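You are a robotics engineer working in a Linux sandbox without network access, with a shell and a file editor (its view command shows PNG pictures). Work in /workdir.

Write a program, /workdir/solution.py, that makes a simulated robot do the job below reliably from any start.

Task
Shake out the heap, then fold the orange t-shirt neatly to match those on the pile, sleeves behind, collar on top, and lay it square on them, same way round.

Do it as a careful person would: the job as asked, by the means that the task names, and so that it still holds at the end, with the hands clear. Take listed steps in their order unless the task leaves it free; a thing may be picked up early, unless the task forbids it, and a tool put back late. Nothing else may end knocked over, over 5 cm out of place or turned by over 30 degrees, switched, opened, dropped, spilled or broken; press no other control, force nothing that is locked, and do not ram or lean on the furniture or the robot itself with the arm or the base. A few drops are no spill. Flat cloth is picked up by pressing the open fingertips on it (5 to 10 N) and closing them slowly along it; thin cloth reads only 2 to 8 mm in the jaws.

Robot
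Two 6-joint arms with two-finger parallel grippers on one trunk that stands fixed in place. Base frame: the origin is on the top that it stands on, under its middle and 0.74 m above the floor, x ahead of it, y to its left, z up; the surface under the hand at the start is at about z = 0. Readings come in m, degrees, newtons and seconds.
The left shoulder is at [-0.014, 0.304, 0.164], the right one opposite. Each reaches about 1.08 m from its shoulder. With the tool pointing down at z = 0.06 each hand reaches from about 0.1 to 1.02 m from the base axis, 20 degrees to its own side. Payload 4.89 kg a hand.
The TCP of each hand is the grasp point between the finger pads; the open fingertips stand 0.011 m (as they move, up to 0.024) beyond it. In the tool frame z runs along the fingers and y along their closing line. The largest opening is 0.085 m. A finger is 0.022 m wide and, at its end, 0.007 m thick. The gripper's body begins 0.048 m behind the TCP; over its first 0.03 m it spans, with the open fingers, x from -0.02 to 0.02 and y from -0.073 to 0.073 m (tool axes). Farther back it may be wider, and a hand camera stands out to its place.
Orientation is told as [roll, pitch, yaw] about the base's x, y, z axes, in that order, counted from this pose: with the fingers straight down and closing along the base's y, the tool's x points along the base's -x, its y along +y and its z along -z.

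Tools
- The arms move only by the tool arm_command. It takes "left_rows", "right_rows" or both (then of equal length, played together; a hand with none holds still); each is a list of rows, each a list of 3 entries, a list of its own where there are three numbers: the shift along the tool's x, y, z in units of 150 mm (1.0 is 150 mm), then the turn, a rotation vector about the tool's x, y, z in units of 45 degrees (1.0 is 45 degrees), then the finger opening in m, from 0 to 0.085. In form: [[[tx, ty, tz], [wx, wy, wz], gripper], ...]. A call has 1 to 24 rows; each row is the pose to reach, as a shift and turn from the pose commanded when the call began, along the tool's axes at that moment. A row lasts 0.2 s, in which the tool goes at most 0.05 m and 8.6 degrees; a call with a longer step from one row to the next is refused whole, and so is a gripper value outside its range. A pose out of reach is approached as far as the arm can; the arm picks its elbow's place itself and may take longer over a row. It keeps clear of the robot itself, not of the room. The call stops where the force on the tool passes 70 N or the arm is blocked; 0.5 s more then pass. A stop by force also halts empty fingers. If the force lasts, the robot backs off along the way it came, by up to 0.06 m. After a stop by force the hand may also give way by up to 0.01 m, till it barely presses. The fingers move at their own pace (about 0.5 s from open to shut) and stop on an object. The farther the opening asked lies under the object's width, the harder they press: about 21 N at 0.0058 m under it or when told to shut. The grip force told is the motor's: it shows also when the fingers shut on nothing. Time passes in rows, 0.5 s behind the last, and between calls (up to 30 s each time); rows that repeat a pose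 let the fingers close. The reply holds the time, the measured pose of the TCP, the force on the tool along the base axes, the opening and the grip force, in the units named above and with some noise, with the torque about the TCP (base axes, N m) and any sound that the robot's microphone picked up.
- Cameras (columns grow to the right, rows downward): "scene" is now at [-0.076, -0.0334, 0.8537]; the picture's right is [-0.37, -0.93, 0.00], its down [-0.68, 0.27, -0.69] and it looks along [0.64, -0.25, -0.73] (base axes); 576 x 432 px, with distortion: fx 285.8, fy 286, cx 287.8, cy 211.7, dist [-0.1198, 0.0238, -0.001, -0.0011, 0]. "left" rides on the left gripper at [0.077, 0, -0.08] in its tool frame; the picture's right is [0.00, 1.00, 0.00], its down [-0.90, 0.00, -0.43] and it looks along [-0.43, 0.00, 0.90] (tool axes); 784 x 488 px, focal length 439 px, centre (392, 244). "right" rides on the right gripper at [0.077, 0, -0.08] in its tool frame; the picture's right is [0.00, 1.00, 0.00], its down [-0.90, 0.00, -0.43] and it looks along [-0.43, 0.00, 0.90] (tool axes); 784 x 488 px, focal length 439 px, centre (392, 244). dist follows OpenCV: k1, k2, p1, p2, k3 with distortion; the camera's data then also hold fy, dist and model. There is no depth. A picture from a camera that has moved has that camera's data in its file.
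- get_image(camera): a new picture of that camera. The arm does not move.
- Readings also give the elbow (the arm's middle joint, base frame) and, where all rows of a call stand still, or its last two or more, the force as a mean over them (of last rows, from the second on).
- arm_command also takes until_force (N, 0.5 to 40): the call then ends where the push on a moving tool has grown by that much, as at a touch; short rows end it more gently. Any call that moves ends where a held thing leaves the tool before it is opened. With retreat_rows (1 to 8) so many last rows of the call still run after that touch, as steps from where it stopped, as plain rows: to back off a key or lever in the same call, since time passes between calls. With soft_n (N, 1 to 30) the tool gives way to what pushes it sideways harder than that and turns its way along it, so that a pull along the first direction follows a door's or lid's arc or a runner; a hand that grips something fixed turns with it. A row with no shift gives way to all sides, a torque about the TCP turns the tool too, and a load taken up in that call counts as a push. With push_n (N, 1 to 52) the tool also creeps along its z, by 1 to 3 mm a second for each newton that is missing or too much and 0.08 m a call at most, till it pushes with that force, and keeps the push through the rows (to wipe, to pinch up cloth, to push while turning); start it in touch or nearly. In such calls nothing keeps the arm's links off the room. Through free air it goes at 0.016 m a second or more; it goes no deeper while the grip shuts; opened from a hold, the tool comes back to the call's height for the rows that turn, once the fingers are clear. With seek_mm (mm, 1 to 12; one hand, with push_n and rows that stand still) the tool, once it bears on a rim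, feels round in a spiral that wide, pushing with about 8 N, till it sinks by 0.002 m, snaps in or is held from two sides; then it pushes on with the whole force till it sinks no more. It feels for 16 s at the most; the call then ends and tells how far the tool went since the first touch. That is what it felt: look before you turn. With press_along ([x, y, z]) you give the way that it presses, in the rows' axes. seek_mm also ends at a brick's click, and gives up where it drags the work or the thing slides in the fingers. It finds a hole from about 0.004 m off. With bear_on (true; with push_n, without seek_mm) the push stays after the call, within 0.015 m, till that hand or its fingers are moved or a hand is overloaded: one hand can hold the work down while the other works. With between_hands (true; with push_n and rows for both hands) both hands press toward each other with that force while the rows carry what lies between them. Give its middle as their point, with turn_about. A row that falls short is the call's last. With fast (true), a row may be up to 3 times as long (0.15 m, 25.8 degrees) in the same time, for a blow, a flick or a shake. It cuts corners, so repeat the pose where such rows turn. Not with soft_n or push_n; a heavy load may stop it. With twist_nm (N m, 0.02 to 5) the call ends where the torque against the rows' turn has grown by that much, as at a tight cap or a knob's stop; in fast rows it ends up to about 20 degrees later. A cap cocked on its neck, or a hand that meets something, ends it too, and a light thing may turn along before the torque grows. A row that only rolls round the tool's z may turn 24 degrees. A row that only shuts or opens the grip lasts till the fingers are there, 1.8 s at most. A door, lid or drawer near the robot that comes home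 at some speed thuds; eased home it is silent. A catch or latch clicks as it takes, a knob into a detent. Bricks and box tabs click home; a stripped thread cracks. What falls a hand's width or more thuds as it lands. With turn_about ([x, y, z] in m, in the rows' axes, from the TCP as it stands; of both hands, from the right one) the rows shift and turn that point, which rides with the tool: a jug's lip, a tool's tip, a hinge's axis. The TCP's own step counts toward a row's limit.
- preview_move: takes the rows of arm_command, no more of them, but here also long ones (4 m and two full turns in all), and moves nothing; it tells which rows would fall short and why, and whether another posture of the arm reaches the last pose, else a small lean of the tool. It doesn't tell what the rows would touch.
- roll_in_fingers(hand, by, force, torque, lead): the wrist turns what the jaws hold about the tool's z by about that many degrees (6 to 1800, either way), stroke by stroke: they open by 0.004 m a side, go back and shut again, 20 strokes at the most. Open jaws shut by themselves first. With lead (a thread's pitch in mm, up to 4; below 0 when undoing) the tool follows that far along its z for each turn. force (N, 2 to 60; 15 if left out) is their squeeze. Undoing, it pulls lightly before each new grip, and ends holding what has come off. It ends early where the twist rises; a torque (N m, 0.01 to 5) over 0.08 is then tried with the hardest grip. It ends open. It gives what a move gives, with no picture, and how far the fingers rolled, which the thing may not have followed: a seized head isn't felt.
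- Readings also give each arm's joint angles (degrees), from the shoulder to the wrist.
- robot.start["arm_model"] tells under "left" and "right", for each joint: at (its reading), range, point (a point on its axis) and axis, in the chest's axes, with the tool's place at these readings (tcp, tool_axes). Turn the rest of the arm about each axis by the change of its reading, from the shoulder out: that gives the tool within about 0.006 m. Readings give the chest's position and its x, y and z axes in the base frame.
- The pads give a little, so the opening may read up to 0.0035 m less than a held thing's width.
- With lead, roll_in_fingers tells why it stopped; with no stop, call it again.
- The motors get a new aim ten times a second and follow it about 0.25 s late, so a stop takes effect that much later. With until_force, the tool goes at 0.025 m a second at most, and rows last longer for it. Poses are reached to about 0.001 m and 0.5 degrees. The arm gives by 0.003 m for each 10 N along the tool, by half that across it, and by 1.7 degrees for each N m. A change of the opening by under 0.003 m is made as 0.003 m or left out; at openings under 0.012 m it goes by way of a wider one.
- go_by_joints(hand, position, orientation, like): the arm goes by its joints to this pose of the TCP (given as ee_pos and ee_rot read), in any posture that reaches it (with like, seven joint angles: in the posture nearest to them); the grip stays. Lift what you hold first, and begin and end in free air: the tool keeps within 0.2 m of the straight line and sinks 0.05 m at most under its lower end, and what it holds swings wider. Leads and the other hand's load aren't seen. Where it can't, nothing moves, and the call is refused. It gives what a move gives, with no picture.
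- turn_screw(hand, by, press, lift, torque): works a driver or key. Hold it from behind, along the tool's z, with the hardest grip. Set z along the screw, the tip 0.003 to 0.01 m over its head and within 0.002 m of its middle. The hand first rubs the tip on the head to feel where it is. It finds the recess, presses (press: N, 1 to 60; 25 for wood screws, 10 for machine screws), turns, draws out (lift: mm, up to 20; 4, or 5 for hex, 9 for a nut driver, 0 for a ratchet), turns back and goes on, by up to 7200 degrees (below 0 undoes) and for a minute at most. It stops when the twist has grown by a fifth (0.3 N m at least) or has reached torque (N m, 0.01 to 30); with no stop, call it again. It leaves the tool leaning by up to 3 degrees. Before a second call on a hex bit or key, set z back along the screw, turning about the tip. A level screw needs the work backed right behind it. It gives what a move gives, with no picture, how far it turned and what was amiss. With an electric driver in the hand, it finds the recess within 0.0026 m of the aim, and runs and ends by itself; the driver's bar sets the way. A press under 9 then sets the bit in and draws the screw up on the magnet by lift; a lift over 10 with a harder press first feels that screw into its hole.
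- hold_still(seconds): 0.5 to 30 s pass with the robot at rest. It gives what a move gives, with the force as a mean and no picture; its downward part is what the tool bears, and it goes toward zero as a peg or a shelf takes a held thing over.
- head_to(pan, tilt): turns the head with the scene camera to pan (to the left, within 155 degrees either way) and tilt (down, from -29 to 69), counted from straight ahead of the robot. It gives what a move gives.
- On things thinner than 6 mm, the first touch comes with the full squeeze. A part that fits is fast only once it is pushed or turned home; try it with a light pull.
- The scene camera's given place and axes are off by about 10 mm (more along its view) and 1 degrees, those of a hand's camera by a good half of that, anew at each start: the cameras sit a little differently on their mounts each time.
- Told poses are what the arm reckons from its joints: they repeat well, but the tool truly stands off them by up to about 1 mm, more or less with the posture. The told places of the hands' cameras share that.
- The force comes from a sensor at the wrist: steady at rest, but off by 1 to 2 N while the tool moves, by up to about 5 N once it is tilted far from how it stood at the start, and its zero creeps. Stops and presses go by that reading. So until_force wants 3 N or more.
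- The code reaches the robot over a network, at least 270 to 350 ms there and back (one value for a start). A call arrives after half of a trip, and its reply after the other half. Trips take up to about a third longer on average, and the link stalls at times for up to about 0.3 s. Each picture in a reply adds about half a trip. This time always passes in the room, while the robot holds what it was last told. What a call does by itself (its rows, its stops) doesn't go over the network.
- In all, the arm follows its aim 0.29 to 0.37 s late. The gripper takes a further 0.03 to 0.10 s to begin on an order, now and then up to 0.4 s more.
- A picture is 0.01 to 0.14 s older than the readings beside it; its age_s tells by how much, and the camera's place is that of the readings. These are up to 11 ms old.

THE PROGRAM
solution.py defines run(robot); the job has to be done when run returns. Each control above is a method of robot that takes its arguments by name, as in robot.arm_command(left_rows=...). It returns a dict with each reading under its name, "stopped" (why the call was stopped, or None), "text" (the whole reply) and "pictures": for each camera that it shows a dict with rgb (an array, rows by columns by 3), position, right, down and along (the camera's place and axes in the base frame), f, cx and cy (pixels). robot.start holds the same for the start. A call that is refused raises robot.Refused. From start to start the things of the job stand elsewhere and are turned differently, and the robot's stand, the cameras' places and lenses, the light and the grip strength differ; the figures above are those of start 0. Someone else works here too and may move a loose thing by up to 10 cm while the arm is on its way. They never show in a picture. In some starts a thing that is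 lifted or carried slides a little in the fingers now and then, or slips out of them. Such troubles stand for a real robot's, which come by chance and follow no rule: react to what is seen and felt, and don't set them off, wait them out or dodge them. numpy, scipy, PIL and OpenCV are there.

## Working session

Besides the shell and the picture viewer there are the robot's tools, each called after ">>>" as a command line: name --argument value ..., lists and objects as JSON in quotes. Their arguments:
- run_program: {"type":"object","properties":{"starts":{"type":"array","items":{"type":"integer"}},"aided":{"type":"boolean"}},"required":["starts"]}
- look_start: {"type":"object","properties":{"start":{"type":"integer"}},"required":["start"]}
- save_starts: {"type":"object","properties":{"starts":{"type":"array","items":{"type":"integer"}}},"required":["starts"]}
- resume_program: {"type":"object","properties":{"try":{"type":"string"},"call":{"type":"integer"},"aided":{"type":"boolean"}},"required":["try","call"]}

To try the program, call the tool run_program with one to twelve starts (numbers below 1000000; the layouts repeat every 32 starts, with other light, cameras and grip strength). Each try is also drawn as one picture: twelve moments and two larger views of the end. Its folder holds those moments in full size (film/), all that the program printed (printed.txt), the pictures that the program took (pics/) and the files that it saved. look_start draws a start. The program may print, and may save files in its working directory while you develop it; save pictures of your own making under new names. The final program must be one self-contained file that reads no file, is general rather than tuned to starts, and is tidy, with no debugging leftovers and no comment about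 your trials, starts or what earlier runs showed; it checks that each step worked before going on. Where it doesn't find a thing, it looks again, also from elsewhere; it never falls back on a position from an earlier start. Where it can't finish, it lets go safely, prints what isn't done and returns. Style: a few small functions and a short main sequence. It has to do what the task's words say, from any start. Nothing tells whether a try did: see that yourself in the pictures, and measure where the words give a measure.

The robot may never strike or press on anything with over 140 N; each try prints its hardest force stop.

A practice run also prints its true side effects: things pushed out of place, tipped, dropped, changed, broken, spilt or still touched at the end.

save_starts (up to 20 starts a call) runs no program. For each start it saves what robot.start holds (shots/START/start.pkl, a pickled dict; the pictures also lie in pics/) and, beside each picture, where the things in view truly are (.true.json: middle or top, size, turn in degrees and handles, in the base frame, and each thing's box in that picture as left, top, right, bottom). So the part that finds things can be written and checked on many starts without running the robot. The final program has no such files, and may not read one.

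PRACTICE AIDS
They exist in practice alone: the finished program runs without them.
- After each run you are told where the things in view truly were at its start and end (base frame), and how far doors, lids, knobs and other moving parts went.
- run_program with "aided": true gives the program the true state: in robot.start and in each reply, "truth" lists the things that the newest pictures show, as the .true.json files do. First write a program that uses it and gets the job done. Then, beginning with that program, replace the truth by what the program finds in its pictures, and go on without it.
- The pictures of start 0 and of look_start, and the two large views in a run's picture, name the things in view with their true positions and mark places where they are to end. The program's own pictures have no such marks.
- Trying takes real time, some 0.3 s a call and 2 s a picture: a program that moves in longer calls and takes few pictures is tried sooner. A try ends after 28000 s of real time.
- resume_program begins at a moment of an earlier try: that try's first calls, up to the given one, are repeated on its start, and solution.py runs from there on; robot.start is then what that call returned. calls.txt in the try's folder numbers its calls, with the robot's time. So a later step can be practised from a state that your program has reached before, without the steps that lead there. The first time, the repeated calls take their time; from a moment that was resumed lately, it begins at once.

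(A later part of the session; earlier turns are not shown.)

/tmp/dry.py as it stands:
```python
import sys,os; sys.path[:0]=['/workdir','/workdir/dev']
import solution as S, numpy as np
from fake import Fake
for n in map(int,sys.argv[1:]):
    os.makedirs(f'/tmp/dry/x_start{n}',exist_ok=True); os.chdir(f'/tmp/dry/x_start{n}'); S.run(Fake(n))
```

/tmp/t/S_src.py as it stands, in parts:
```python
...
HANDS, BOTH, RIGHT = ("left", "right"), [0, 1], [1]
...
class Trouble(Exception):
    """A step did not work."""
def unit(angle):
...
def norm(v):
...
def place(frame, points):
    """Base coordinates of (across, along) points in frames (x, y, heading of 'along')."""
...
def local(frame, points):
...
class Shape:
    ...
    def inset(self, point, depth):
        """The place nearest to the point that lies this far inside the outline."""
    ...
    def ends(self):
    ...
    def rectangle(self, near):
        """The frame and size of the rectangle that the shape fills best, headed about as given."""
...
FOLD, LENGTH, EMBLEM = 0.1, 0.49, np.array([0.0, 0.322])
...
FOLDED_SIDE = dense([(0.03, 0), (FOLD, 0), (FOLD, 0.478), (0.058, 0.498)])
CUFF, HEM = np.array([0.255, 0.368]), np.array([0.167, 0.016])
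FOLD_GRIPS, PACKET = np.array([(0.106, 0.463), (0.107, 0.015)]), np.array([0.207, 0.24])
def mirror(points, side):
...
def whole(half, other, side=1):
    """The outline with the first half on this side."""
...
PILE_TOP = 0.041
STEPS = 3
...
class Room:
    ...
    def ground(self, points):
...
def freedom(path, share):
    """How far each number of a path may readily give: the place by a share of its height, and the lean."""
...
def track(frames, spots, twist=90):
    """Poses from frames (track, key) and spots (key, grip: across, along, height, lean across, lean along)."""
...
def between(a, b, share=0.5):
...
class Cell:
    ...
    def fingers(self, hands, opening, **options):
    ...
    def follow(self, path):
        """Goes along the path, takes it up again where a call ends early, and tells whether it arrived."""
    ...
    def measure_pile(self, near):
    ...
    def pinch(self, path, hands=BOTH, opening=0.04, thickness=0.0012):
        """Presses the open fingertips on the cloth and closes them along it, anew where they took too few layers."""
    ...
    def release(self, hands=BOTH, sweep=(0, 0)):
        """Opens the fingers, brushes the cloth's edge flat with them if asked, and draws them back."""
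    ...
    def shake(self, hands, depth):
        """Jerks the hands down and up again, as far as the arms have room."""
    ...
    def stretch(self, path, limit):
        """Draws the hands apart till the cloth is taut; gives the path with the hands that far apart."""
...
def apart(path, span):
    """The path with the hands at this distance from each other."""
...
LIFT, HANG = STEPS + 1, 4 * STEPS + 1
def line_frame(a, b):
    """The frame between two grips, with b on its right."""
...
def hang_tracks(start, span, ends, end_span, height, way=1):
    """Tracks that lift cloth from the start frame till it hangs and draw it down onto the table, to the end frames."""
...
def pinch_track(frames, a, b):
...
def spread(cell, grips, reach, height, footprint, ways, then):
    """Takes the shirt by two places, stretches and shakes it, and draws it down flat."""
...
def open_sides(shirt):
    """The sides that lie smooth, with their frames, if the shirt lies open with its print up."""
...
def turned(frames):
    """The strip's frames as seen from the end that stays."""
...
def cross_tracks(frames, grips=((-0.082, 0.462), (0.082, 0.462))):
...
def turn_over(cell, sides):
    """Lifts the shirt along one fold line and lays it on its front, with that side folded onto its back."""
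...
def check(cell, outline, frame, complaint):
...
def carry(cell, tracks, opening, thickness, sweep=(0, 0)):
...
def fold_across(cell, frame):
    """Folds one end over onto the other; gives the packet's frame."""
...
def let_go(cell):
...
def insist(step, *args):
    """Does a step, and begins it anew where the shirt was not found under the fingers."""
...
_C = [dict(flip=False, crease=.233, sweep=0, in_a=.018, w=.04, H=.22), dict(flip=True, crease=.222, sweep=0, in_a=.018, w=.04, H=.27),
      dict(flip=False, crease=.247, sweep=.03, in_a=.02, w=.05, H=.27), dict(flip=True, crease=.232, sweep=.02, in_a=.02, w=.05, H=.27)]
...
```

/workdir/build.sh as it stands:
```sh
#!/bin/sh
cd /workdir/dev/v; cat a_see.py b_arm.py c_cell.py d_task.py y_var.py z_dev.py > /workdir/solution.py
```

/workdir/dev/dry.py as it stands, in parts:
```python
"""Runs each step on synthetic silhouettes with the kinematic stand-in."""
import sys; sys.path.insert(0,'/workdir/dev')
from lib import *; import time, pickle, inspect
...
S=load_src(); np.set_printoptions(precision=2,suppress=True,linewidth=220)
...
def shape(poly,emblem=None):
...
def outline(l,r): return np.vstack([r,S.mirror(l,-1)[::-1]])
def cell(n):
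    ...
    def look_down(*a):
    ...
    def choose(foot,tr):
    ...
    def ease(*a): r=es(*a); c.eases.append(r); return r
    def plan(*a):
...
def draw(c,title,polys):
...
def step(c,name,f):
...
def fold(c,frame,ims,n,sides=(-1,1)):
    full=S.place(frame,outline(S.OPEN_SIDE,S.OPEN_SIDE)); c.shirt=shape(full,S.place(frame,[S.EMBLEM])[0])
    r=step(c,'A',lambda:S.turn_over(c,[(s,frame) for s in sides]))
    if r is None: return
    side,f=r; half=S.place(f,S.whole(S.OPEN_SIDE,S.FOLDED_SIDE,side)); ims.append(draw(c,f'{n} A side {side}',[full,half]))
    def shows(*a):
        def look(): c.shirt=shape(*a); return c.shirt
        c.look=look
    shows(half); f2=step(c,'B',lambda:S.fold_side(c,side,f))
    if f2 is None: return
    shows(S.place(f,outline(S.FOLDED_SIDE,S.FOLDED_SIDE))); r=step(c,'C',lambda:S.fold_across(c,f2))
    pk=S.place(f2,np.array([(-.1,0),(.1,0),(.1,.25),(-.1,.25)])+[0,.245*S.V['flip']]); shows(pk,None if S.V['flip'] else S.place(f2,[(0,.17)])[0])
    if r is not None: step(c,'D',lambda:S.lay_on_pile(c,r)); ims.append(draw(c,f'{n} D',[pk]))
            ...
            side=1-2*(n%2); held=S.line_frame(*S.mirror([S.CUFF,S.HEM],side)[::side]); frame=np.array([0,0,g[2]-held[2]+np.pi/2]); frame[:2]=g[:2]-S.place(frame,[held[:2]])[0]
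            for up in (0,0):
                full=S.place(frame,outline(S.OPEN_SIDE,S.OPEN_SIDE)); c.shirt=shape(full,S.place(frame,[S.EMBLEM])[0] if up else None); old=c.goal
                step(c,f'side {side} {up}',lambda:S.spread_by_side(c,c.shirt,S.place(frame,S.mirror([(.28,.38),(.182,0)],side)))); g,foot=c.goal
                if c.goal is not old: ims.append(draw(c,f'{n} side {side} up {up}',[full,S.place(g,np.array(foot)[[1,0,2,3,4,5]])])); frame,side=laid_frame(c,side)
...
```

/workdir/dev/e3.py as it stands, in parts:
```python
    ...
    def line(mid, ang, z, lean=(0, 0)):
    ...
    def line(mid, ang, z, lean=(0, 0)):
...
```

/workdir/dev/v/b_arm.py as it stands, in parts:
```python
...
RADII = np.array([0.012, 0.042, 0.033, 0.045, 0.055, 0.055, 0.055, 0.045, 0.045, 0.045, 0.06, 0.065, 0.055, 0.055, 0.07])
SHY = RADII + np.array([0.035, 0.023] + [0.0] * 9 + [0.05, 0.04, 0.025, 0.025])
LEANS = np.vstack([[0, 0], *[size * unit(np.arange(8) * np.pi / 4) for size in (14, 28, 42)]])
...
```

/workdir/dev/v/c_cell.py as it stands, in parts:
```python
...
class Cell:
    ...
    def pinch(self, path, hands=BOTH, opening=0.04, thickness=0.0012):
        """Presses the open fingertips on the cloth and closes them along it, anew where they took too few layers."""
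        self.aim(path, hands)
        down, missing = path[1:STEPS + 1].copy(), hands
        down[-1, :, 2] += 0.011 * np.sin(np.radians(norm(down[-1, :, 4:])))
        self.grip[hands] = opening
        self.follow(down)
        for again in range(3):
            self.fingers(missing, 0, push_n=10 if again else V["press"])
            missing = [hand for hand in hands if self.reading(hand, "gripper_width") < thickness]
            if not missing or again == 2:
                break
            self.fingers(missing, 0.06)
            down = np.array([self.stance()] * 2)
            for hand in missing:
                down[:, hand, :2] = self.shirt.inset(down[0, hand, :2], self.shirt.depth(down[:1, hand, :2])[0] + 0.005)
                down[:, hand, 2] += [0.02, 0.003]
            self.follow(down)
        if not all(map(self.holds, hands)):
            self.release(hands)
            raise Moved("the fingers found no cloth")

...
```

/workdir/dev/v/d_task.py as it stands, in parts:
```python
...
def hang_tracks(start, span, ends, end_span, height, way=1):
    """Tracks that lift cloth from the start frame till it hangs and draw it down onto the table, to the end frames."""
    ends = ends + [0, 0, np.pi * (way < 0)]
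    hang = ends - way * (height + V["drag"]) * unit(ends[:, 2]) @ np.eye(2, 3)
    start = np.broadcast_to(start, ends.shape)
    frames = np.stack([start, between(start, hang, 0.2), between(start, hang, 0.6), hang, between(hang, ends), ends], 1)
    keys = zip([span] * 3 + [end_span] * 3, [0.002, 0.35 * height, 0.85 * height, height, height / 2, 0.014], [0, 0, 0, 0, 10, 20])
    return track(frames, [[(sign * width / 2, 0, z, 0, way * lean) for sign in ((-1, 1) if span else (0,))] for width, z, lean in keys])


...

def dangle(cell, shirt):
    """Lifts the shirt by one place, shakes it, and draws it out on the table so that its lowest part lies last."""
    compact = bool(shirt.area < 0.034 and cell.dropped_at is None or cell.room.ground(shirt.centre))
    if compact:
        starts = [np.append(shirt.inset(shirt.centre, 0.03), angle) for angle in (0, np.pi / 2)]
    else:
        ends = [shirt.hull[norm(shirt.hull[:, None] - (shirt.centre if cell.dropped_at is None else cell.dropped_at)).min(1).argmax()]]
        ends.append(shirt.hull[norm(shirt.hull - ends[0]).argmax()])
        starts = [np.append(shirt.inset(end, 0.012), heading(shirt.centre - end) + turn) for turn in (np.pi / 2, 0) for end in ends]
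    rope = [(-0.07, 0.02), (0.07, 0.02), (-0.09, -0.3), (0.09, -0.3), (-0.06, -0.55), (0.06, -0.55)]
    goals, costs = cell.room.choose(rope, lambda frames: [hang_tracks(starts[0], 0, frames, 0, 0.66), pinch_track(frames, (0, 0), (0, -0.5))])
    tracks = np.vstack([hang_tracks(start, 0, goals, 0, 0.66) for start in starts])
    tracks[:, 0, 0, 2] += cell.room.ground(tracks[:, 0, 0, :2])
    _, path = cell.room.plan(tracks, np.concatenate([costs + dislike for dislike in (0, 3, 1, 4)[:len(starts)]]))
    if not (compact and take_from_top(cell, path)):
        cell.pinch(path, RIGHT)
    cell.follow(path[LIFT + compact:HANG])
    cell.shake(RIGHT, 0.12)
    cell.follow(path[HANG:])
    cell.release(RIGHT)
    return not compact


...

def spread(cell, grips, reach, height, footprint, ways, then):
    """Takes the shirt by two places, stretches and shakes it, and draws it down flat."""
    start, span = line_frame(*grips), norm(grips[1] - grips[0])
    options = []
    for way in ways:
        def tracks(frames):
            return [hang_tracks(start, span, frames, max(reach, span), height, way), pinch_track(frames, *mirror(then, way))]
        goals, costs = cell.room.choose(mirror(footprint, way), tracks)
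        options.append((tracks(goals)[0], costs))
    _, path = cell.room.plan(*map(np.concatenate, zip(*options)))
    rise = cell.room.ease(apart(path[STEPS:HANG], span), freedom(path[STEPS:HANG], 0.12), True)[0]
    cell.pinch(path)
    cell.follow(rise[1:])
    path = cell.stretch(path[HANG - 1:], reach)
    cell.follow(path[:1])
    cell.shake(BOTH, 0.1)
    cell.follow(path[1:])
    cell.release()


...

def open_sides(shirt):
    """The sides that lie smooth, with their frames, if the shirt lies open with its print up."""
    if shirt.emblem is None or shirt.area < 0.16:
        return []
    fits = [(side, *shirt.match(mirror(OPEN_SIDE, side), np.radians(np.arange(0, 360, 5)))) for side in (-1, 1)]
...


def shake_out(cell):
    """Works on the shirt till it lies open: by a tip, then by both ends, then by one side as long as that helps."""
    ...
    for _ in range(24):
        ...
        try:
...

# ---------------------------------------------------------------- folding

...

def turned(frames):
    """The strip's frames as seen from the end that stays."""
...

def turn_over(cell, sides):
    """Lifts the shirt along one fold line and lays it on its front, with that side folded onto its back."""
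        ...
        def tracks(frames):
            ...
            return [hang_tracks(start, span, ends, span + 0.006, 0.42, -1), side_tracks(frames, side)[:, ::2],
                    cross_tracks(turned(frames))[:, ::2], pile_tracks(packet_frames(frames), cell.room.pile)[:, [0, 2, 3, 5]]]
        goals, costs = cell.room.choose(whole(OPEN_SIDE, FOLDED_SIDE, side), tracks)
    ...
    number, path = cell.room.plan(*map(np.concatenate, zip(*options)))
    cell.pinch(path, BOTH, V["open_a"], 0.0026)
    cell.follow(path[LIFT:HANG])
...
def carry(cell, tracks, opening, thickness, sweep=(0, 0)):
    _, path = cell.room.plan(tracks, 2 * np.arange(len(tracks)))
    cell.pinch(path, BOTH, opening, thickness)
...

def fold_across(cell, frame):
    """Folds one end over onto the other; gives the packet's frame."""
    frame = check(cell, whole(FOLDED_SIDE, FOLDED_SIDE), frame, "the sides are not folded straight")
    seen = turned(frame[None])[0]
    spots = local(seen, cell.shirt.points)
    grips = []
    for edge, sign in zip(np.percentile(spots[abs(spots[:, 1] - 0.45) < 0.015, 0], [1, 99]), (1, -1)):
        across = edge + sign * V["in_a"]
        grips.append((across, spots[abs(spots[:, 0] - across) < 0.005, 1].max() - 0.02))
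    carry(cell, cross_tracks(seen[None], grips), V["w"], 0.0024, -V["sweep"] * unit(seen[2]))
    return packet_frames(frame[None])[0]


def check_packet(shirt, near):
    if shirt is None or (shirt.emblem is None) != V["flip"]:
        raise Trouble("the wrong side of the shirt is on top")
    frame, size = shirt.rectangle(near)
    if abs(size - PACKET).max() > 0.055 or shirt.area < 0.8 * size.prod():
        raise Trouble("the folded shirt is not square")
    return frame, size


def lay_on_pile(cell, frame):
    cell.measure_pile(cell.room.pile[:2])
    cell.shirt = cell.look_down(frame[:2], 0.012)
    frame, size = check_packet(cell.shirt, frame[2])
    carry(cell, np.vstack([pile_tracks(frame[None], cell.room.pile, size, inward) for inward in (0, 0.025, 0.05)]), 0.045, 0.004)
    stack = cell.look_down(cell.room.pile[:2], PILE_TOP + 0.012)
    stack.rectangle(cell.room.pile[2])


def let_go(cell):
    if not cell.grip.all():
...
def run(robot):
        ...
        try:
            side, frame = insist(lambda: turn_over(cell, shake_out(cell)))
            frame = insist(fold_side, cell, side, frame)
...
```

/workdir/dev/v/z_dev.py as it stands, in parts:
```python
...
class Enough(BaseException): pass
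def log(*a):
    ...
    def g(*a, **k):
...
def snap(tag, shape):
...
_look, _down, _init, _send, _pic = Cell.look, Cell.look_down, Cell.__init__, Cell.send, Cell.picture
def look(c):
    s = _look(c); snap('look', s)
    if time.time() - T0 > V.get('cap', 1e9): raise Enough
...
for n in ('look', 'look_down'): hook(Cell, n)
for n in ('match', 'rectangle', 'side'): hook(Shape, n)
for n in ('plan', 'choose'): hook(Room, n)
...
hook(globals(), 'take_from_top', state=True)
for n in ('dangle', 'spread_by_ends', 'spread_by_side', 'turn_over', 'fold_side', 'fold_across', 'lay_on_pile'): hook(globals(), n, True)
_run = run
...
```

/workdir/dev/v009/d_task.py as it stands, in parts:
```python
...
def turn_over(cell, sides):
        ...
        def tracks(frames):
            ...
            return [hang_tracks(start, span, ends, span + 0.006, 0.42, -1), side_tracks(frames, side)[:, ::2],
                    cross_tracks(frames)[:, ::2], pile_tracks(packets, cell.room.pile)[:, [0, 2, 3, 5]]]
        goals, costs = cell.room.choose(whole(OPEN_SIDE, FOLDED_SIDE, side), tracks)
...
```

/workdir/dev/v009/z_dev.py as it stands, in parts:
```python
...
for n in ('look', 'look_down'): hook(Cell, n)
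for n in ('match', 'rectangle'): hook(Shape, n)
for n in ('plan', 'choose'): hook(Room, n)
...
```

```bash
cd /workdir; cp -r dev/v dev/v010; cat > dev/ed.py <<'E'
class F:
    def __init__(s,n): s.p=f'/workdir/dev/v/{n}.py'; s.s=open(s.p).read()
    def sub(s,a,b):
        assert s.s.count(a)>=1,(s.p,a); s.s=s.s.replace(a,b); s.w(); return s
    def cut(s,a,b,new):
        i=s.s.index(a); j=s.s.index(b,i+1) if b else len(s.s); s.s=s.s[:i]+new+s.s[j:]; s.w(); return s
    def w(s): open(s.p,'w').write(s.s)
E
python3 - <<'E'
import sys; sys.path.insert(0,'/workdir/dev')
from ed import F
F('b_arm').sub('np.array([0.035, 0.023] + [0.0] * 9 + [0.05, 0.04, 0.025, 0.025])','np.array([0.056, 0.036] + [0.006] * 9 + [0.04, 0.03, 0.015, 0.015])')
c=F('c_cell')
c.sub('''self.fingers(missing, 0, push_n=10 if again else V["press"])''','''self.fingers(missing, 0, push_n=10)''')
d=F('d_task')
d.sub('(height + V["drag"])','(height + 0.03)')
d.cut('def spread(','def open_sides(','''def spread(cell, grips, reach, height, footprint, then, dislikes):
    """Takes the shirt by two places, stretches and shakes it, and draws it down flat, as it lay or turned over."""
    start, span = line_frame(*grips), norm(grips[1] - grips[0])
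    options = []
    for way, dislike in zip((1, -1), dislikes):
        def tracks(frames):
            return [hang_tracks(start, span, frames, max(reach, span), height, way), pinch_track(frames, *mirror(then, way))]
        goals, costs = cell.room.choose(mirror(footprint, way), tracks)
        options.append((tracks(goals)[0], costs + dislike))
    _, path = cell.room.plan(*map(np.concatenate, zip(*options)))
    rise = cell.room.ease(apart(path[STEPS:HANG], span), freedom(path[STEPS:HANG], 0.12), True)[0]
    cell.pinch(path)
    cell.follow(rise[1:])
    path = cell.stretch(path[HANG - 1:], reach)
    cell.follow(path[:1])
    cell.shake(BOTH, 0.1)
    cell.follow(path[1:])
    cell.release()


def grips_at(shirt, tips):
    """Grips near two tips, ordered so that the cloth lies behind their frame, and whether that kept their order."""
    order = 1 if local(line_frame(*tips), shirt.centre)[1] < 0 else -1
    return np.array([shirt.inset(tip, 0.012) for tip in tips])[::order], order


def spread_by_ends(cell, shirt):
    footprint = [(-0.29, 0), (0.29, 0), (-0.22, -0.2), (0.22, -0.2), (-0.12, -0.35), (0.12, -0.35)]
    spread(cell, grips_at(shirt, shirt.ends())[0], 0.58, 0.42, footprint, footprint[:2], (0, 0))


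def spread_by_sleeves(cell, shirt):
    """Lets the shirt hang from both sleeves, so that its front and back fall into line."""
    cuff, hem = shirt.side()[0]
    cuffs = grips_at(shirt, [cuff, shirt.hull[(2 * norm(shirt.hull - cuff) + norm(shirt.hull - hem)).argmax()]])[0]
    s = V["slide"]
    grips = grips_at(shirt, cuffs + place(line_frame(*cuffs) * [0, 0, 1], [(s, 0.7 * s), (-s, 0.7 * s)]))[0]
    footprint = [(-0.27, 0.03), (0.27, 0.03), (-0.19, -0.38 - s / 2), (0.19, -0.38 - s / 2)]
    spread(cell, grips, 0.56 - 2 * s, 0.43 + s / 2, footprint, footprint[::2], (2, 0) if shirt.emblem is None else (0, 2))


def spread_by_side(cell, shirt):
    """Takes a cuff and the hem's corner below it, and lays the shirt down with its print up."""
    grips, side = grips_at(shirt, shirt.side()[0])
    held = line_frame(CUFF, HEM)
    footprint = mirror(local(held, [(0.28, 0.38), (0.182, 0), (0.058, 0.498), (-0.14, 0.465), (-0.182, 0.3), (-0.182, 0)]), side)
    then = mirror(local(held, FOLD_GRIPS), side)
    spread(cell, grips, norm(CUFF - HEM) + 0.03, 0.5, footprint, then, (20, 0) if shirt.emblem is None else (0, 20))


''')
d.sub('''    cell.release(RIGHT)
    return not compact
''','''    cell.release(RIGHT)
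''')
d.sub('''    compact = bool(shirt.area < 0.034 and cell.dropped_at is None or cell.room.ground(shirt.centre))
''','''    compact = is_heap(cell, shirt)
''')
d.sub('def dangle(','''def is_heap(cell, shirt):
    return bool(shirt.area < 0.034 and cell.dropped_at is None or cell.room.ground(shirt.centre))


def dangle(''')
d.cut('def shake_out(','# ---------------------------------------------------------------- folding','''def next_move(shirt, done):
    """What to do with a shirt that is not yet open, after these moves since it last hung by one tip."""
    last = done[-1] if done else None
    if len(done) < 6 and shirt.side()[1] < (3.4 if shirt.area > 0.11 else 2.4):
        face_down = shirt.emblem is None and shirt.area > 0.16
        return spread_by_side if last in (None, spread_by_sleeves) or face_down else spread_by_sleeves
    return spread_by_ends if last is dangle and norm(np.diff(shirt.ends(), axis=0)) > 0.42 else dangle


def shake_out(cell):
    """Works on the shirt till it lies open, then begins the fold; gives the side that is still open, and the frame."""
    done, failed = [], []
    for _ in range(24):
        shirt = cell.look()
        sides = open_sides(shirt)
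        moves = [turn_over] * bool(sides) + [next_move(shirt, done), dangle]
        move = next((move for move in moves if move not in failed), dangle)
        try:
            if move is turn_over:
                return turn_over(cell, sides)
            done_then = [] if is_heap(cell, shirt) else [dangle] if move is dangle else done + [move]
            move(cell, shirt)
            done, failed = done_then, []
        except Moved as trouble:
            print("looking again:", trouble)
        except Trouble as trouble:
            print("trying another way:", trouble)
            failed.append(move)
            let_go(cell)
    raise Trouble("the shirt does not come to lie open")


''')
d.cut('def turned(','def turn_over(','''def cross_tracks(frames, grips=((-0.08, 0.02), (0.08, 0.02))):
    arc, crease = [(1, 0.004, 0), (0.6, 0.14, 0), (0, 0.2, 0.3), (-0.6, 0.12, 0.8), (-1, V["end_z"], 1)], V["crease"]
    return track(frames[:, None], [[(a, crease + share * (b - crease), z, 12 * np.sign(a), V["lean"] * tilt) for a, b in grips] for share, z, tilt in arc], V["twist"])


def packet_frames(frames):
    return np.c_[place(frames, [(0, 0.75 * LENGTH)])[:, 0], frames[:, 2]]


def pile_tracks(frames, pile, size=PACKET):
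    half, edge = size[0] / 2 - 0.022, size[1] / 2 - 0.016
    pile = np.broadcast_to(pile, frames.shape)
    keys = [(frames, -edge, 0.008, 0), (frames, 0.05 - edge, 0.13, 0), (between(frames, pile), -0.08, 0.27, 0),
            (pile, -0.15, 0.27, 0), (pile, 0.02, 0.14, 25), (pile, 0.105, PILE_TOP + 0.02, 30)]
    spots = [[(sign * half, along, z, sign * 12, tilt) for sign in (-1, 1)] for _, along, z, tilt in keys]
    return track(np.stack([key[0] for key in keys], 1), spots)


''')
d.sub('cross_tracks(turned(frames))','cross_tracks(frames)')
d.sub('cell.pinch(path, BOTH, V["open_a"], 0.0026)','cell.pinch(path, BOTH, V["open_a"], 0.003)')
d.sub('cell.room.plan(tracks, 2 * np.arange(len(tracks)))','cell.room.plan(tracks)')
d.cut('def fold_across(','def let_go(','''def fold_across(cell, frame):
    """Folds the hem's end over onto the collar's; gives the packet's frame."""
    frame = check(cell, whole(FOLDED_SIDE, FOLDED_SIDE), frame, "the sides are not folded straight")
    spots = local(frame, cell.shirt.points)
    sides = np.percentile(spots[abs(spots[:, 1] - 0.04) < 0.015, 0], [1, 99]) + [V["in_a"], -V["in_a"]]
    grips = [(across, spots[abs(spots[:, 0] - across) < 0.005, 1].min() + V["in_b"]) for across in sides]
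    carry(cell, cross_tracks(frame[None], grips), V["w"], 0.0027, V["sweep"] * unit(frame[2]))
    return packet_frames(frame[None])[0]


def check_packet(shirt, near):
    if shirt is None or shirt.emblem is not None:
        raise Trouble("the hem's half is not on top")
    frame, size = shirt.rectangle(near)
    if abs(size - PACKET).max() > 0.045 or shirt.area < 0.8 * size.prod():
        raise Trouble("the folded shirt is not square")
    return frame, size


def lay_on_pile(cell, frame):
    cell.measure_pile(cell.room.pile[:2])
    cell.shirt = cell.look_down(frame[:2], 0.012)
    frame, size = check_packet(cell.shirt, frame[2])
    carry(cell, pile_tracks(frame[None], cell.room.pile, size), 0.045, 0.004)
    stack = cell.look_down(cell.room.pile[:2], PILE_TOP + 0.012)
    stack.rectangle(cell.room.pile[2])


''')
d.sub('insist(lambda: turn_over(cell, shake_out(cell)))','shake_out(cell)')
F('z_dev').sub("'spread_by_ends', ","'spread_by_ends', 'spread_by_sleeves', ").sub("for n in ('match', 'rectangle', 'side')","for n in ('match', 'rectangle')").sub("s = _look(c); snap('look', s)","s = _look(c); snap('look', s); log('side', round(s.side()[1], 2))")
F('y_var').cut('_C = ',None,'''_C = [dict(twist=90, lean=40, crease=.225, sweep=.03, in_a=.022, in_b=.012, w=.04, end_z=.02), dict(twist=90, lean=40, crease=.225, sweep=0, in_a=.022, in_b=.012, w=.04, end_z=.02),
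      dict(twist=0, lean=40, crease=.225, sweep=.04, in_a=.014, in_b=.014, w=.032, end_z=.02), dict(twist=90, lean=40, crease=.222, sweep=.03, in_a=.022, in_b=.02, w=.055, end_z=.02)]
V = dict(_C[_n % 4], cap=2300, attempts=2, open_a=[.06, .04, .033][_n % 3], slide=[0, .09][_n // 32 % 2])
''')
s=open('/workdir/dev/dry.py').read()
s=s.replace("S.spread_by_side(c,c.shirt,S.place(frame,S.mirror([(.28,.38),(.182,0)],side)))","S.spread_by_side(c,c.shirt)").replace(".245*S.V['flip']",".245").replace("None if S.V['flip'] else S.place(f2,[(0,.17)])[0]","None")
s=s.replace("            for up in (0,0):","""            full=S.place(frame,outline(S.OPEN_SIDE,S.OPEN_SIDE)); c.shirt=shape(full); old=c.goal; step(c,'sleeves',lambda:S.spread_by_sleeves(c,c.shirt)); g,foot=c.goal
            if c.goal is not old: ims.append(draw(c,f'{n} sleeves',[full,S.place(g,np.array(foot)[[0,1,3,2]])])); frame=np.array([*S.place(g,[(0,foot[2][1])])[0],g[2]])
            for up in (0,):""")
open('/workdir/dev/dry.py','w').write(s)
E
sh build.sh; (N=1 OUT=/tmp/m1.jpg python3 dev/dry.py 0 9 10 6 16 26 > /tmp/d1.txt 2>&1 &  N=34 OUT=/tmp/m2.jpg python3 dev/dry.py 1 2 12 17 16 > /tmp/d2.txt 2>&1; wait); cut -c1-200 /tmp/d1.txt /tmp/d2.txt
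```

```text
0
    A ch 2.9 (3.6s) ch 7.1 (3.5s) pl#7 6 0.008 (2,1.6s) worst 0.008 27s cpu 9
    B pl#0 0 0.011 (1,0.4s) worst 0.011 19s cpu 1
    C pl#0 1 0.011 (1,0.9s) worst 0.011 27s cpu 1
    D pl#0 9 -0.001 (8,6.9s) worst -0.001 35s cpu 8
9
    A ch 1.8 (3.7s) ch 4.0 (3.5s) best -0.013 at 3 G2 [  0.24  -0.3    0.   -44.63  27.41 -27.05] [  0.56  -0.62   0.   -44.63  -8.99   8.88] TROUBLE the arms cannot make that move worst 0.049 1s cpu 
10
    A ch 0.1 (4.3s) ch 0.9 (3.3s) pl#0 10 -0.005 (8,5.2s) worst -0.004 37s cpu 13
    B pl#0 1 0.011 (1,0.6s) worst 0.011 19s cpu 1
    C pl#0 1 0.011 (1,0.4s) worst 0.012 27s cpu 1
    D pl#0 0 0.012 (1,0.7s) worst 0.012 38s cpu 2
6
    dangle ch 0.0 (0.6s) pl#0 0 0.004 (1,0.1s) worst 0.003 32s cpu 1
    ends ch 0.0 (1.8s) ch 0.0 (2.0s) pl#6 1 0.011 (1,0.6s) worst 0.011 28s cpu 5
    sleeves ch 0.0 (1.9s) ch 0.0 (2.6s) pl#6 3 0.010 (1,1.1s) worst 0.009 29s cpu 6
    side 1 0 ch 0.0 (2.1s) ch 0.0 (1.8s) pl#6 0 0.008 (1,0.4s) worst 0.011 29s cpu 5
    A ch 1.2 (4.3s) pl#0 1 0.011 (1,0.9s) worst 0.011 30s cpu 6
    B pl#0 1 0.011 (1,0.4s) worst 0.011 21s cpu 1
    C pl#0 2 0.011 (1,0.4s) worst 0.011 27s cpu 1
    D pl#0 5 0.009 (3,2.3s) worst 0.009 39s cpu 3
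16
    dangle ch 0.0 (1.1s) pl#0 2 0.011 (1,0.9s) worst 0.006 32s cpu 2
    ends ch 1.1 (2.0s) ch 3.0 (1.9s) pl#1 8 0.010 (8,6.2s) worst 0.0 27s cpu 10
    sleeves ch 4.4 (2.6s) ch 2.0 (3.1s) best -0.042 at 0 L7 [  -0.07   -0.21    0.12 -122.01  -10.85    4.07] [  0.21   0.24   0.12  57.99  -6.61 -18.23] TROUBLE the arms cannot make that move worst 0
    side 1 0 ch 0.6 (2.8s) ch 0.6 (2.5s) pl#11 5 0.008 (8,6.0s) worst 0.012 29s cpu 12
    A ch 5.6 (3.5s) pl#3 4 0.010 (8,8.9s) worst 0.01 37s cpu 13
    B pl#0 2 0.011 (1,0.6s) worst 0.011 25s cpu 1
    C pl#0 28 -0.006 (8,6.2s) worst -0.006 26s cpu 7
    D pl#0 3 0.005 (8,6.0s) worst 0.004 39s cpu 7
26
    dangle ch 0.0 (1.2s) pl#1 6 0.009 (2,1.5s) worst 0.001 33s cpu 3
    ends ch 1.5 (2.5s) ch 3.9 (1.9s) pl#7 29 -0.010 (8,5.4s) worst -0.008 39s cpu 11
    sleeves ch 6.9 (2.7s) ch 1.7 (2.7s) pl#6 79 -0.006 (8,6.9s) worst -0.006 41s cpu 17
    side 1 0 ch 5.4 (2.5s) ch 4.2 (2.1s) best -0.030 at 3 R7 [   0.57   -0.34    0.   -161.08  -12.5    -4.29] [ 0.21 -0.47  0.   18.92 32.04 10.98] TROUBLE the arms cannot make that move worst 0.012 
    A ch 15.7 (3.9s) pl#2 11 0.003 (8,2.5s) worst -0.0 37s cpu 7
    B pl#0 9 0.008 (8,1.9s) worst 0.001 28s cpu 3
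    C best -0.034 at 3 R8 [ 0.33 -0.46  0.   16.8  11.85  3.58] [ 0.48 -0.41  0.   16.8  51.74 15.62] TROUBLE the arms cannot make that move worst 0.012 1s cpu 3
1
    A ch 0.7 (3.8s) ch 6.3 (3.9s) pl#6 6 0.010 (8,5.8s) worst 0.01 27s cpu 14
    B pl#0 1 0.011 (1,0.7s) worst 0.009 19s cpu 2
    C pl#0 2 0.011 (1,0.9s) worst 0.011 22s cpu 1
    D pl#0 3 0.011 (2,2.0s) worst 0.011 33s cpu 3
2
    A ch 0.8 (3.5s) ch 1.2 (3.5s) pl#6 4 0.008 (7,7.6s) worst 0.008 36s cpu 15
    B pl#0 1 0.012 (1,0.6s) worst 0.012 21s cpu 1
    C pl#0 2 0.011 (1,0.5s) worst 0.011 29s cpu 1
    D pl#0 0 0.011 (1,0.5s) worst 0.012 38s cpu 1
12
    dangle ch 0.0 (0.6s) pl#0 0 0.006 (1,0.0s) worst 0.005 32s cpu 1
    ends ch 0.0 (1.7s) ch 0.0 (2.3s) pl#6 1 0.010 (1,1.0s) worst -0.001 28s cpu 6
    sleeves ch 0.0 (2.0s) ch 0.0 (2.4s) pl#6 1 0.011 (1,0.7s) worst 0.01 34s cpu 6
    side 1 0 ch 0.0 (1.8s) ch 0.0 (1.5s) pl#6 0 0.012 (1,0.4s) worst 0.011 28s cpu 4
    A ch 1.7 (3.8s) pl#0 1 0.010 (1,1.0s) worst 0.006 32s cpu 5
    B pl#0 0 0.012 (1,0.0s) worst 0.012 25s cpu 0
    C pl#0 4 0.011 (1,0.5s) worst 0.011 21s cpu 1
    D pl#0 1 0.011 (1,0.6s) worst 0.012 38s cpu 1
17
    dangle ch 0.0 (0.7s) pl#0 1 0.011 (1,0.9s) worst 0.011 32s cpu 2
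    ends ch 1.4 (1.9s) ch 2.0 (2.2s) pl#0 6 -0.002 (3,1.5s) worst 0.001 35s cpu 7
    sleeves ch 3.2 (2.4s) ch 3.1 (2.3s) pl#11 12 -0.012 (8,4.6s) worst -0.012 33s cpu 10
    side -1 0 ch 0.0 (1.8s) ch 1.5 (1.8s) pl#6 4 0.007 (1,1.0s) worst 0.01 37s cpu 5
    A ch 3.2 (4.7s) pl#1 9 -0.001 (8,7.7s) worst -0.002 24s cpu 13
    B pl#0 7 -0.001 (8,4.6s) worst -0.0 26s cpu 5
    C pl#0 4 0.010 (8,4.5s) worst 0.011 27s cpu 5
    D pl#0 0 0.012 (1,0.8s) worst 0.012 34s cpu 1
16
    dangle ch 0.0 (1.1s) pl#0 2 0.011 (1,1.0s) worst 0.006 32s cpu 2
    ends ch 1.1 (2.2s) ch 3.0 (2.0s) pl#1 8 0.010 (8,7.4s) worst 0.0 27s cpu 12
    sleeves ch 0.1 (2.6s) ch 1.3 (2.8s) best -0.016 at 3 G4 [ -0.05  -0.16   0.    58.07  -6.38 -10.24] [ 0.13  0.13  0.   58.07  1.34  2.15] TROUBLE the arms cannot make that move worst 0.022 1s cpu 
    side 1 0 ch 0.6 (2.5s) ch 0.6 (2.5s) pl#11 5 0.008 (8,5.5s) worst 0.012 29s cpu 11
    A ch 5.3 (3.9s) pl#5 6 0.009 (8,6.7s) worst 0.009 37s cpu 11
    B pl#0 2 0.011 (1,0.6s) worst 0.011 25s cpu 1
    C pl#0 21 0.005 (8,5.0s) worst 0.004 32s cpu 6
    D pl#0 24 -0.004 (8,9.1s) worst -0.004 42s cpu 10
```

>>> run_program --starts '[129,130,131,132,137,134,140,147,152,173,180,187]'

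```text
start 129: the program ran to its end; ended at 225 s after 77 calls; force stops 0; side effects: none; picture: runs/011_start129/film.png
truly, at the start (base frame, m): orange t-shirt middle [0.456, -0.384, 0.002], its own corners (two of the hem, then the upper outer ends) [[0.507, -0.697, 0.002], [0.768, -0.442, 0.003], [0.564, -0.101, 0.003], [0.171, -0.485, 0.003]], the middle of its top edge [0.3, -0.223, 0.002], 100% lying open; folded orange t-shirt middle [0.248, 0.115, 0.031], turned 140.0 degrees; folded orange t-shirt middle [0.245, 0.101, 0.01], turned 137.0 degrees
truly, at the end (base frame, m): orange t-shirt middle [0.255, 0.118, 0.054], its own corners (two of the hem, then the upper outer ends) [[0.238, -0.01, 0.048], [0.139, 0.116, 0.049], [0.254, 0.05, 0.06], [0.215, 0.085, 0.046]], the middle of its top edge [0.167, 0.022, 0.041], 30% lying open; folded orange t-shirt middle [0.245, 0.101, 0.01], turned 137.0 degrees

start 130: the program ran to its end; ended at 196 s after 69 calls; force stops 0; side effects: none; picture: runs/011_start130/film.png
truly, at the start (base frame, m): orange t-shirt middle [0.452, -0.32, 0.002], its own corners (two of the hem, then the upper outer ends) [[0.504, -0.633, 0.002], [0.764, -0.377, 0.003], [0.559, -0.037, 0.003], [0.167, -0.422, 0.003]], the middle of its top edge [0.295, -0.16, 0.002], 100% lying open; folded orange t-shirt middle [0.257, 0.182, 0.031], turned 142.0 degrees; folded orange t-shirt middle [0.256, 0.166, 0.01], turned 140.0 degrees
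truly, at the end (base frame, m): orange t-shirt middle [0.261, 0.194, 0.051], its own corners (two of the hem, then the upper outer ends) [[0.246, 0.065, 0.05], [0.118, 0.173, 0.034], [0.255, 0.122, 0.053], [0.231, 0.197, 0.046]], the middle of its top edge [0.182, 0.087, 0.043], 31% lying open; folded orange t-shirt middle [0.256, 0.166, 0.01], turned 140.0 degrees

start 131: the program ran to its end; ended at 391 s after 138 calls; force stops 0; side effects: none; picture: runs/011_start131/film.png
truly, at the start (base frame, m): orange t-shirt middle [0.457, -0.311, 0.002], its own corners (two of the hem, then the upper outer ends) [[0.513, -0.623, 0.002], [0.77, -0.364, 0.003], [0.56, -0.027, 0.003], [0.174, -0.416, 0.003]], the middle of its top edge [0.298, -0.153, 0.002], 100% lying open; folded orange t-shirt middle [0.254, 0.175, 0.031], turned 137.0 degrees; folded orange t-shirt middle [0.252, 0.165, 0.01], turned 135.0 degrees
truly, at the end (base frame, m): orange t-shirt middle [0.288, -0.275, 0.007], its own corners (two of the hem, then the upper outer ends) [[0.362, -0.078, 0.008], [0.087, -0.15, 0.002], [0.316, -0.097, 0.01], [0.502, -0.438, 0.005]], the middle of its top edge [0.423, -0.361, 0.008], 49% lying open
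starting again: the sides are not folded straight
trying another way: the arms cannot make that move

start 132: the program ran to its end; ended at 188 s after 73 calls; force stops 0; side effects: none; picture: runs/011_start132/film.png
truly, at the start (base frame, m): orange t-shirt middle [0.477, -0.295, 0.002], its own corners (two of the hem, then the upper outer ends) [[0.533, -0.608, 0.002], [0.789, -0.349, 0.003], [0.58, -0.011, 0.003], [0.193, -0.401, 0.003]], the middle of its top edge [0.318, -0.138, 0.002], 100% lying open; folded orange t-shirt middle [0.269, 0.187, 0.031], turned 133.0 degrees; folded orange t-shirt middle [0.264, 0.179, 0.01], turned 131.0 degrees
truly, at the end (base frame, m): orange t-shirt middle [0.271, 0.19, 0.053], its own corners (two of the hem, then the upper outer ends) [[0.251, 0.091, 0.056], [0.12, 0.215, 0.025], [0.243, 0.14, 0.048], [0.201, 0.178, 0.056]], the middle of its top edge [0.167, 0.11, 0.035], 32% lying open; folded orange t-shirt middle [0.264, 0.179, 0.01], turned 131.0 degrees

start 137: the program ran to its end; ended at 395 s after 146 calls; force stops 0; side effects: club tee on the floor; picture: runs/011_start137/film.png
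truly, at the start (base frame, m): orange t-shirt middle [0.459, -0.368, 0.002], its own corners (two of the hem, then the upper outer ends) [[0.516, -0.68, 0.002], [0.772, -0.42, 0.003], [0.561, -0.084, 0.003], [0.176, -0.475, 0.003]], the middle of its top edge [0.299, -0.211, 0.002], 100% lying open; folded orange t-shirt middle [0.25, 0.109, 0.031], turned 137.0 degrees; folded orange t-shirt middle [0.247, 0.099, 0.01], turned 135.0 degrees
truly, at the end (base frame, m): orange t-shirt middle [0.185, -0.843, -0.716], its own corners (two of the hem, then the upper outer ends) [[0.169, -0.698, -0.73], [0.104, -0.693, -0.732], [0.043, -0.946, -0.73], [0.317, -0.834, -0.725]], the middle of its top edge [0.174, -0.882, -0.693], 26% lying open
starting again: the arms cannot make that move

start 134: the program ran to its end; ended at 390 s after 138 calls; force stops 0; side effects: none; picture: runs/011_start134/film.png
truly, at the start (base frame, m): orange t-shirt middle [0.456, -0.112, 0.035], its own corners (two of the hem, then the upper outer ends) [[0.394, -0.164, 0.002], [0.438, -0.099, 0.002], [0.536, -0.168, 0.001], [0.361, -0.102, 0.004]], the middle of its top edge [0.55, -0.094, 0.001], 17% lying open; folded orange t-shirt middle [0.213, 0.223, 0.031], turned 131.0 degrees
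truly, at the end (base frame, m): orange t-shirt middle [0.375, -0.193, 0.007], its own corners (two of the hem, then the upper outer ends) [[0.471, -0.281, 0.002], [0.284, -0.446, 0.014], [0.112, -0.184, 0.014], [0.569, -0.007, 0.001]], the middle of its top edge [0.315, -0.004, 0.004], 75% lying open
trying another way: the arms cannot make that move

start 140: the program ran to its end; ended at 379 s after 135 calls; force stops 0; side effects: none; picture: runs/011_start140/film.png
truly, at the start (base frame, m): orange t-shirt middle [0.478, -0.162, 0.038], its own corners (two of the hem, then the upper outer ends) [[0.423, -0.125, 0.002], [0.476, -0.135, 0.002], [0.558, -0.234, 0.001], [0.417, -0.204, 0.001]], the middle of its top edge [0.5, -0.197, 0.052], 16% lying open; folded orange t-shirt middle [0.247, 0.208, 0.031], turned 141.0 degrees; folded orange t-shirt middle [0.245, 0.193, 0.01], turned 139.0 degrees
truly, at the end (base frame, m): orange t-shirt middle [0.467, -0.199, 0.005], its own corners (two of the hem, then the upper outer ends) [[0.438, 0.095, 0.002], [0.19, -0.135, 0.011], [0.362, -0.471, 0.006], [0.751, -0.108, 0.005]], the middle of its top edge [0.487, -0.224, 0.002], 77% lying open

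start 147: the program ran to its end; ended at 389 s after 142 calls; force stops 0; side effects: none; picture: runs/011_start147/film.png
truly, at the start (base frame, m): orange t-shirt middle [0.456, -0.135, 0.035], its own corners (two of the hem, then the upper outer ends) [[0.518, -0.083, 0.002], [0.474, -0.148, 0.002], [0.376, -0.079, 0.001], [0.551, -0.145, 0.004]], the middle of its top edge [0.362, -0.153, 0.001], 17% lying open; folded orange t-shirt middle [0.228, 0.21, 0.031], turned 146.0 degrees; folded orange t-shirt middle [0.229, 0.194, 0.01], turned 144.0 degrees
truly, at the end (base frame, m): orange t-shirt middle [0.459, -0.117, 0.003], its own corners (two of the hem, then the upper outer ends) [[0.359, 0.167, 0.002], [0.162, -0.111, 0.01], [0.422, -0.408, 0.009], [0.69, 0.03, -0.028]], the middle of its top edge [0.64, -0.236, 0.002], 97% lying open
trying another way: the arms cannot make that move

start 152: the program ran to its end; ended at 333 s after 115 calls; force stops 0; side effects: none; picture: runs/011_start152/film.png
truly, at the start (base frame, m): orange t-shirt middle [0.478, -0.162, 0.038], its own corners (two of the hem, then the upper outer ends) [[0.423, -0.125, 0.002], [0.476, -0.135, 0.002], [0.558, -0.234, 0.001], [0.417, -0.204, 0.001]], the middle of its top edge [0.5, -0.197, 0.052], 16% lying open; folded orange t-shirt middle [0.258, 0.177, 0.031], turned 138.0 degrees; folded orange t-shirt middle [0.255, 0.167, 0.01], turned 135.0 degrees
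truly, at the end (base frame, m): orange t-shirt middle [0.498, -0.139, 0.022], its own corners (two of the hem, then the upper outer ends) [[0.64, -0.113, 0.015], [0.374, -0.075, 0.005], [0.492, -0.038, 0.004], [0.375, -0.124, 0.01]], the middle of its top edge [0.597, -0.09, 0.002], 24% lying open

start 173: the program ran to its end; ended at 384 s after 134 calls; force stops 1, the hardest at 70 N; side effects: none; picture: runs/011_start173/film.png
truly, at the start (base frame, m): orange t-shirt middle [0.478, -0.162, 0.038], its own corners (two of the hem, then the upper outer ends) [[0.423, -0.125, 0.002], [0.476, -0.135, 0.002], [0.558, -0.234, 0.001], [0.417, -0.204, 0.001]], the middle of its top edge [0.5, -0.197, 0.052], 16% lying open
truly, at the end (base frame, m): orange t-shirt middle [0.306, -0.23, 0.007], its own corners (two of the hem, then the upper outer ends) [[0.479, -0.486, 0.013], [0.45, -0.189, 0.011], [0.063, -0.164, 0.012], [0.508, -0.135, 0.003]], the middle of its top edge [0.233, -0.066, 0.003], 58% lying open
trying another way: a hand met something

start 180: the program ran to its end; ended at 354 s after 126 calls; force stops 0; side effects: none; picture: runs/011_start180/film.png
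truly, at the start (base frame, m): orange t-shirt middle [0.54, -0.191, 0.038], its own corners (two of the hem, then the upper outer ends) [[0.595, -0.229, 0.002], [0.542, -0.218, 0.002], [0.46, -0.119, 0.001], [0.601, -0.149, 0.001]], the middle of its top edge [0.518, -0.156, 0.052], 16% lying open; folded orange t-shirt middle [0.277, 0.172, 0.031], turned 129.0 degrees; folded orange t-shirt middle [0.269, 0.167, 0.01], turned 127.0 degrees
truly, at the end (base frame, m): orange t-shirt middle [0.524, -0.352, 0.013], its own corners (two of the hem, then the upper outer ends) [[0.467, -0.515, 0.001], [0.367, -0.443, 0.012], [0.535, -0.173, 0.005], [0.404, -0.439, 0.001]], the middle of its top edge [0.535, -0.207, 0.006], 38% lying open

start 187: the program ran to its end; ended at 402 s after 151 calls; force stops 0; side effects: none; picture: runs/011_start187/film.png
truly, at the start (base frame, m): orange t-shirt middle [0.505, -0.155, 0.038], its own corners (two of the hem, then the upper outer ends) [[0.56, -0.193, 0.002], [0.507, -0.183, 0.002], [0.425, -0.084, 0.001], [0.566, -0.114, 0.001]], the middle of its top edge [0.483, -0.121, 0.052], 16% lying open; folded orange t-shirt middle [0.256, 0.171, 0.031], turned 137.0 degrees; folded orange t-shirt middle [0.253, 0.162, 0.01], turned 134.0 degrees
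truly, at the end (base frame, m): orange t-shirt middle [0.294, -0.188, 0.013], its own corners (two of the hem, then the upper outer ends) [[0.529, -0.329, 0.002], [0.367, -0.254, 0.009], [0.029, -0.107, 0.016], [0.453, -0.178, 0.001]], the middle of its top edge [0.21, -0.157, 0.002], 39% lying open
starting again: the sides are not folded straight
```

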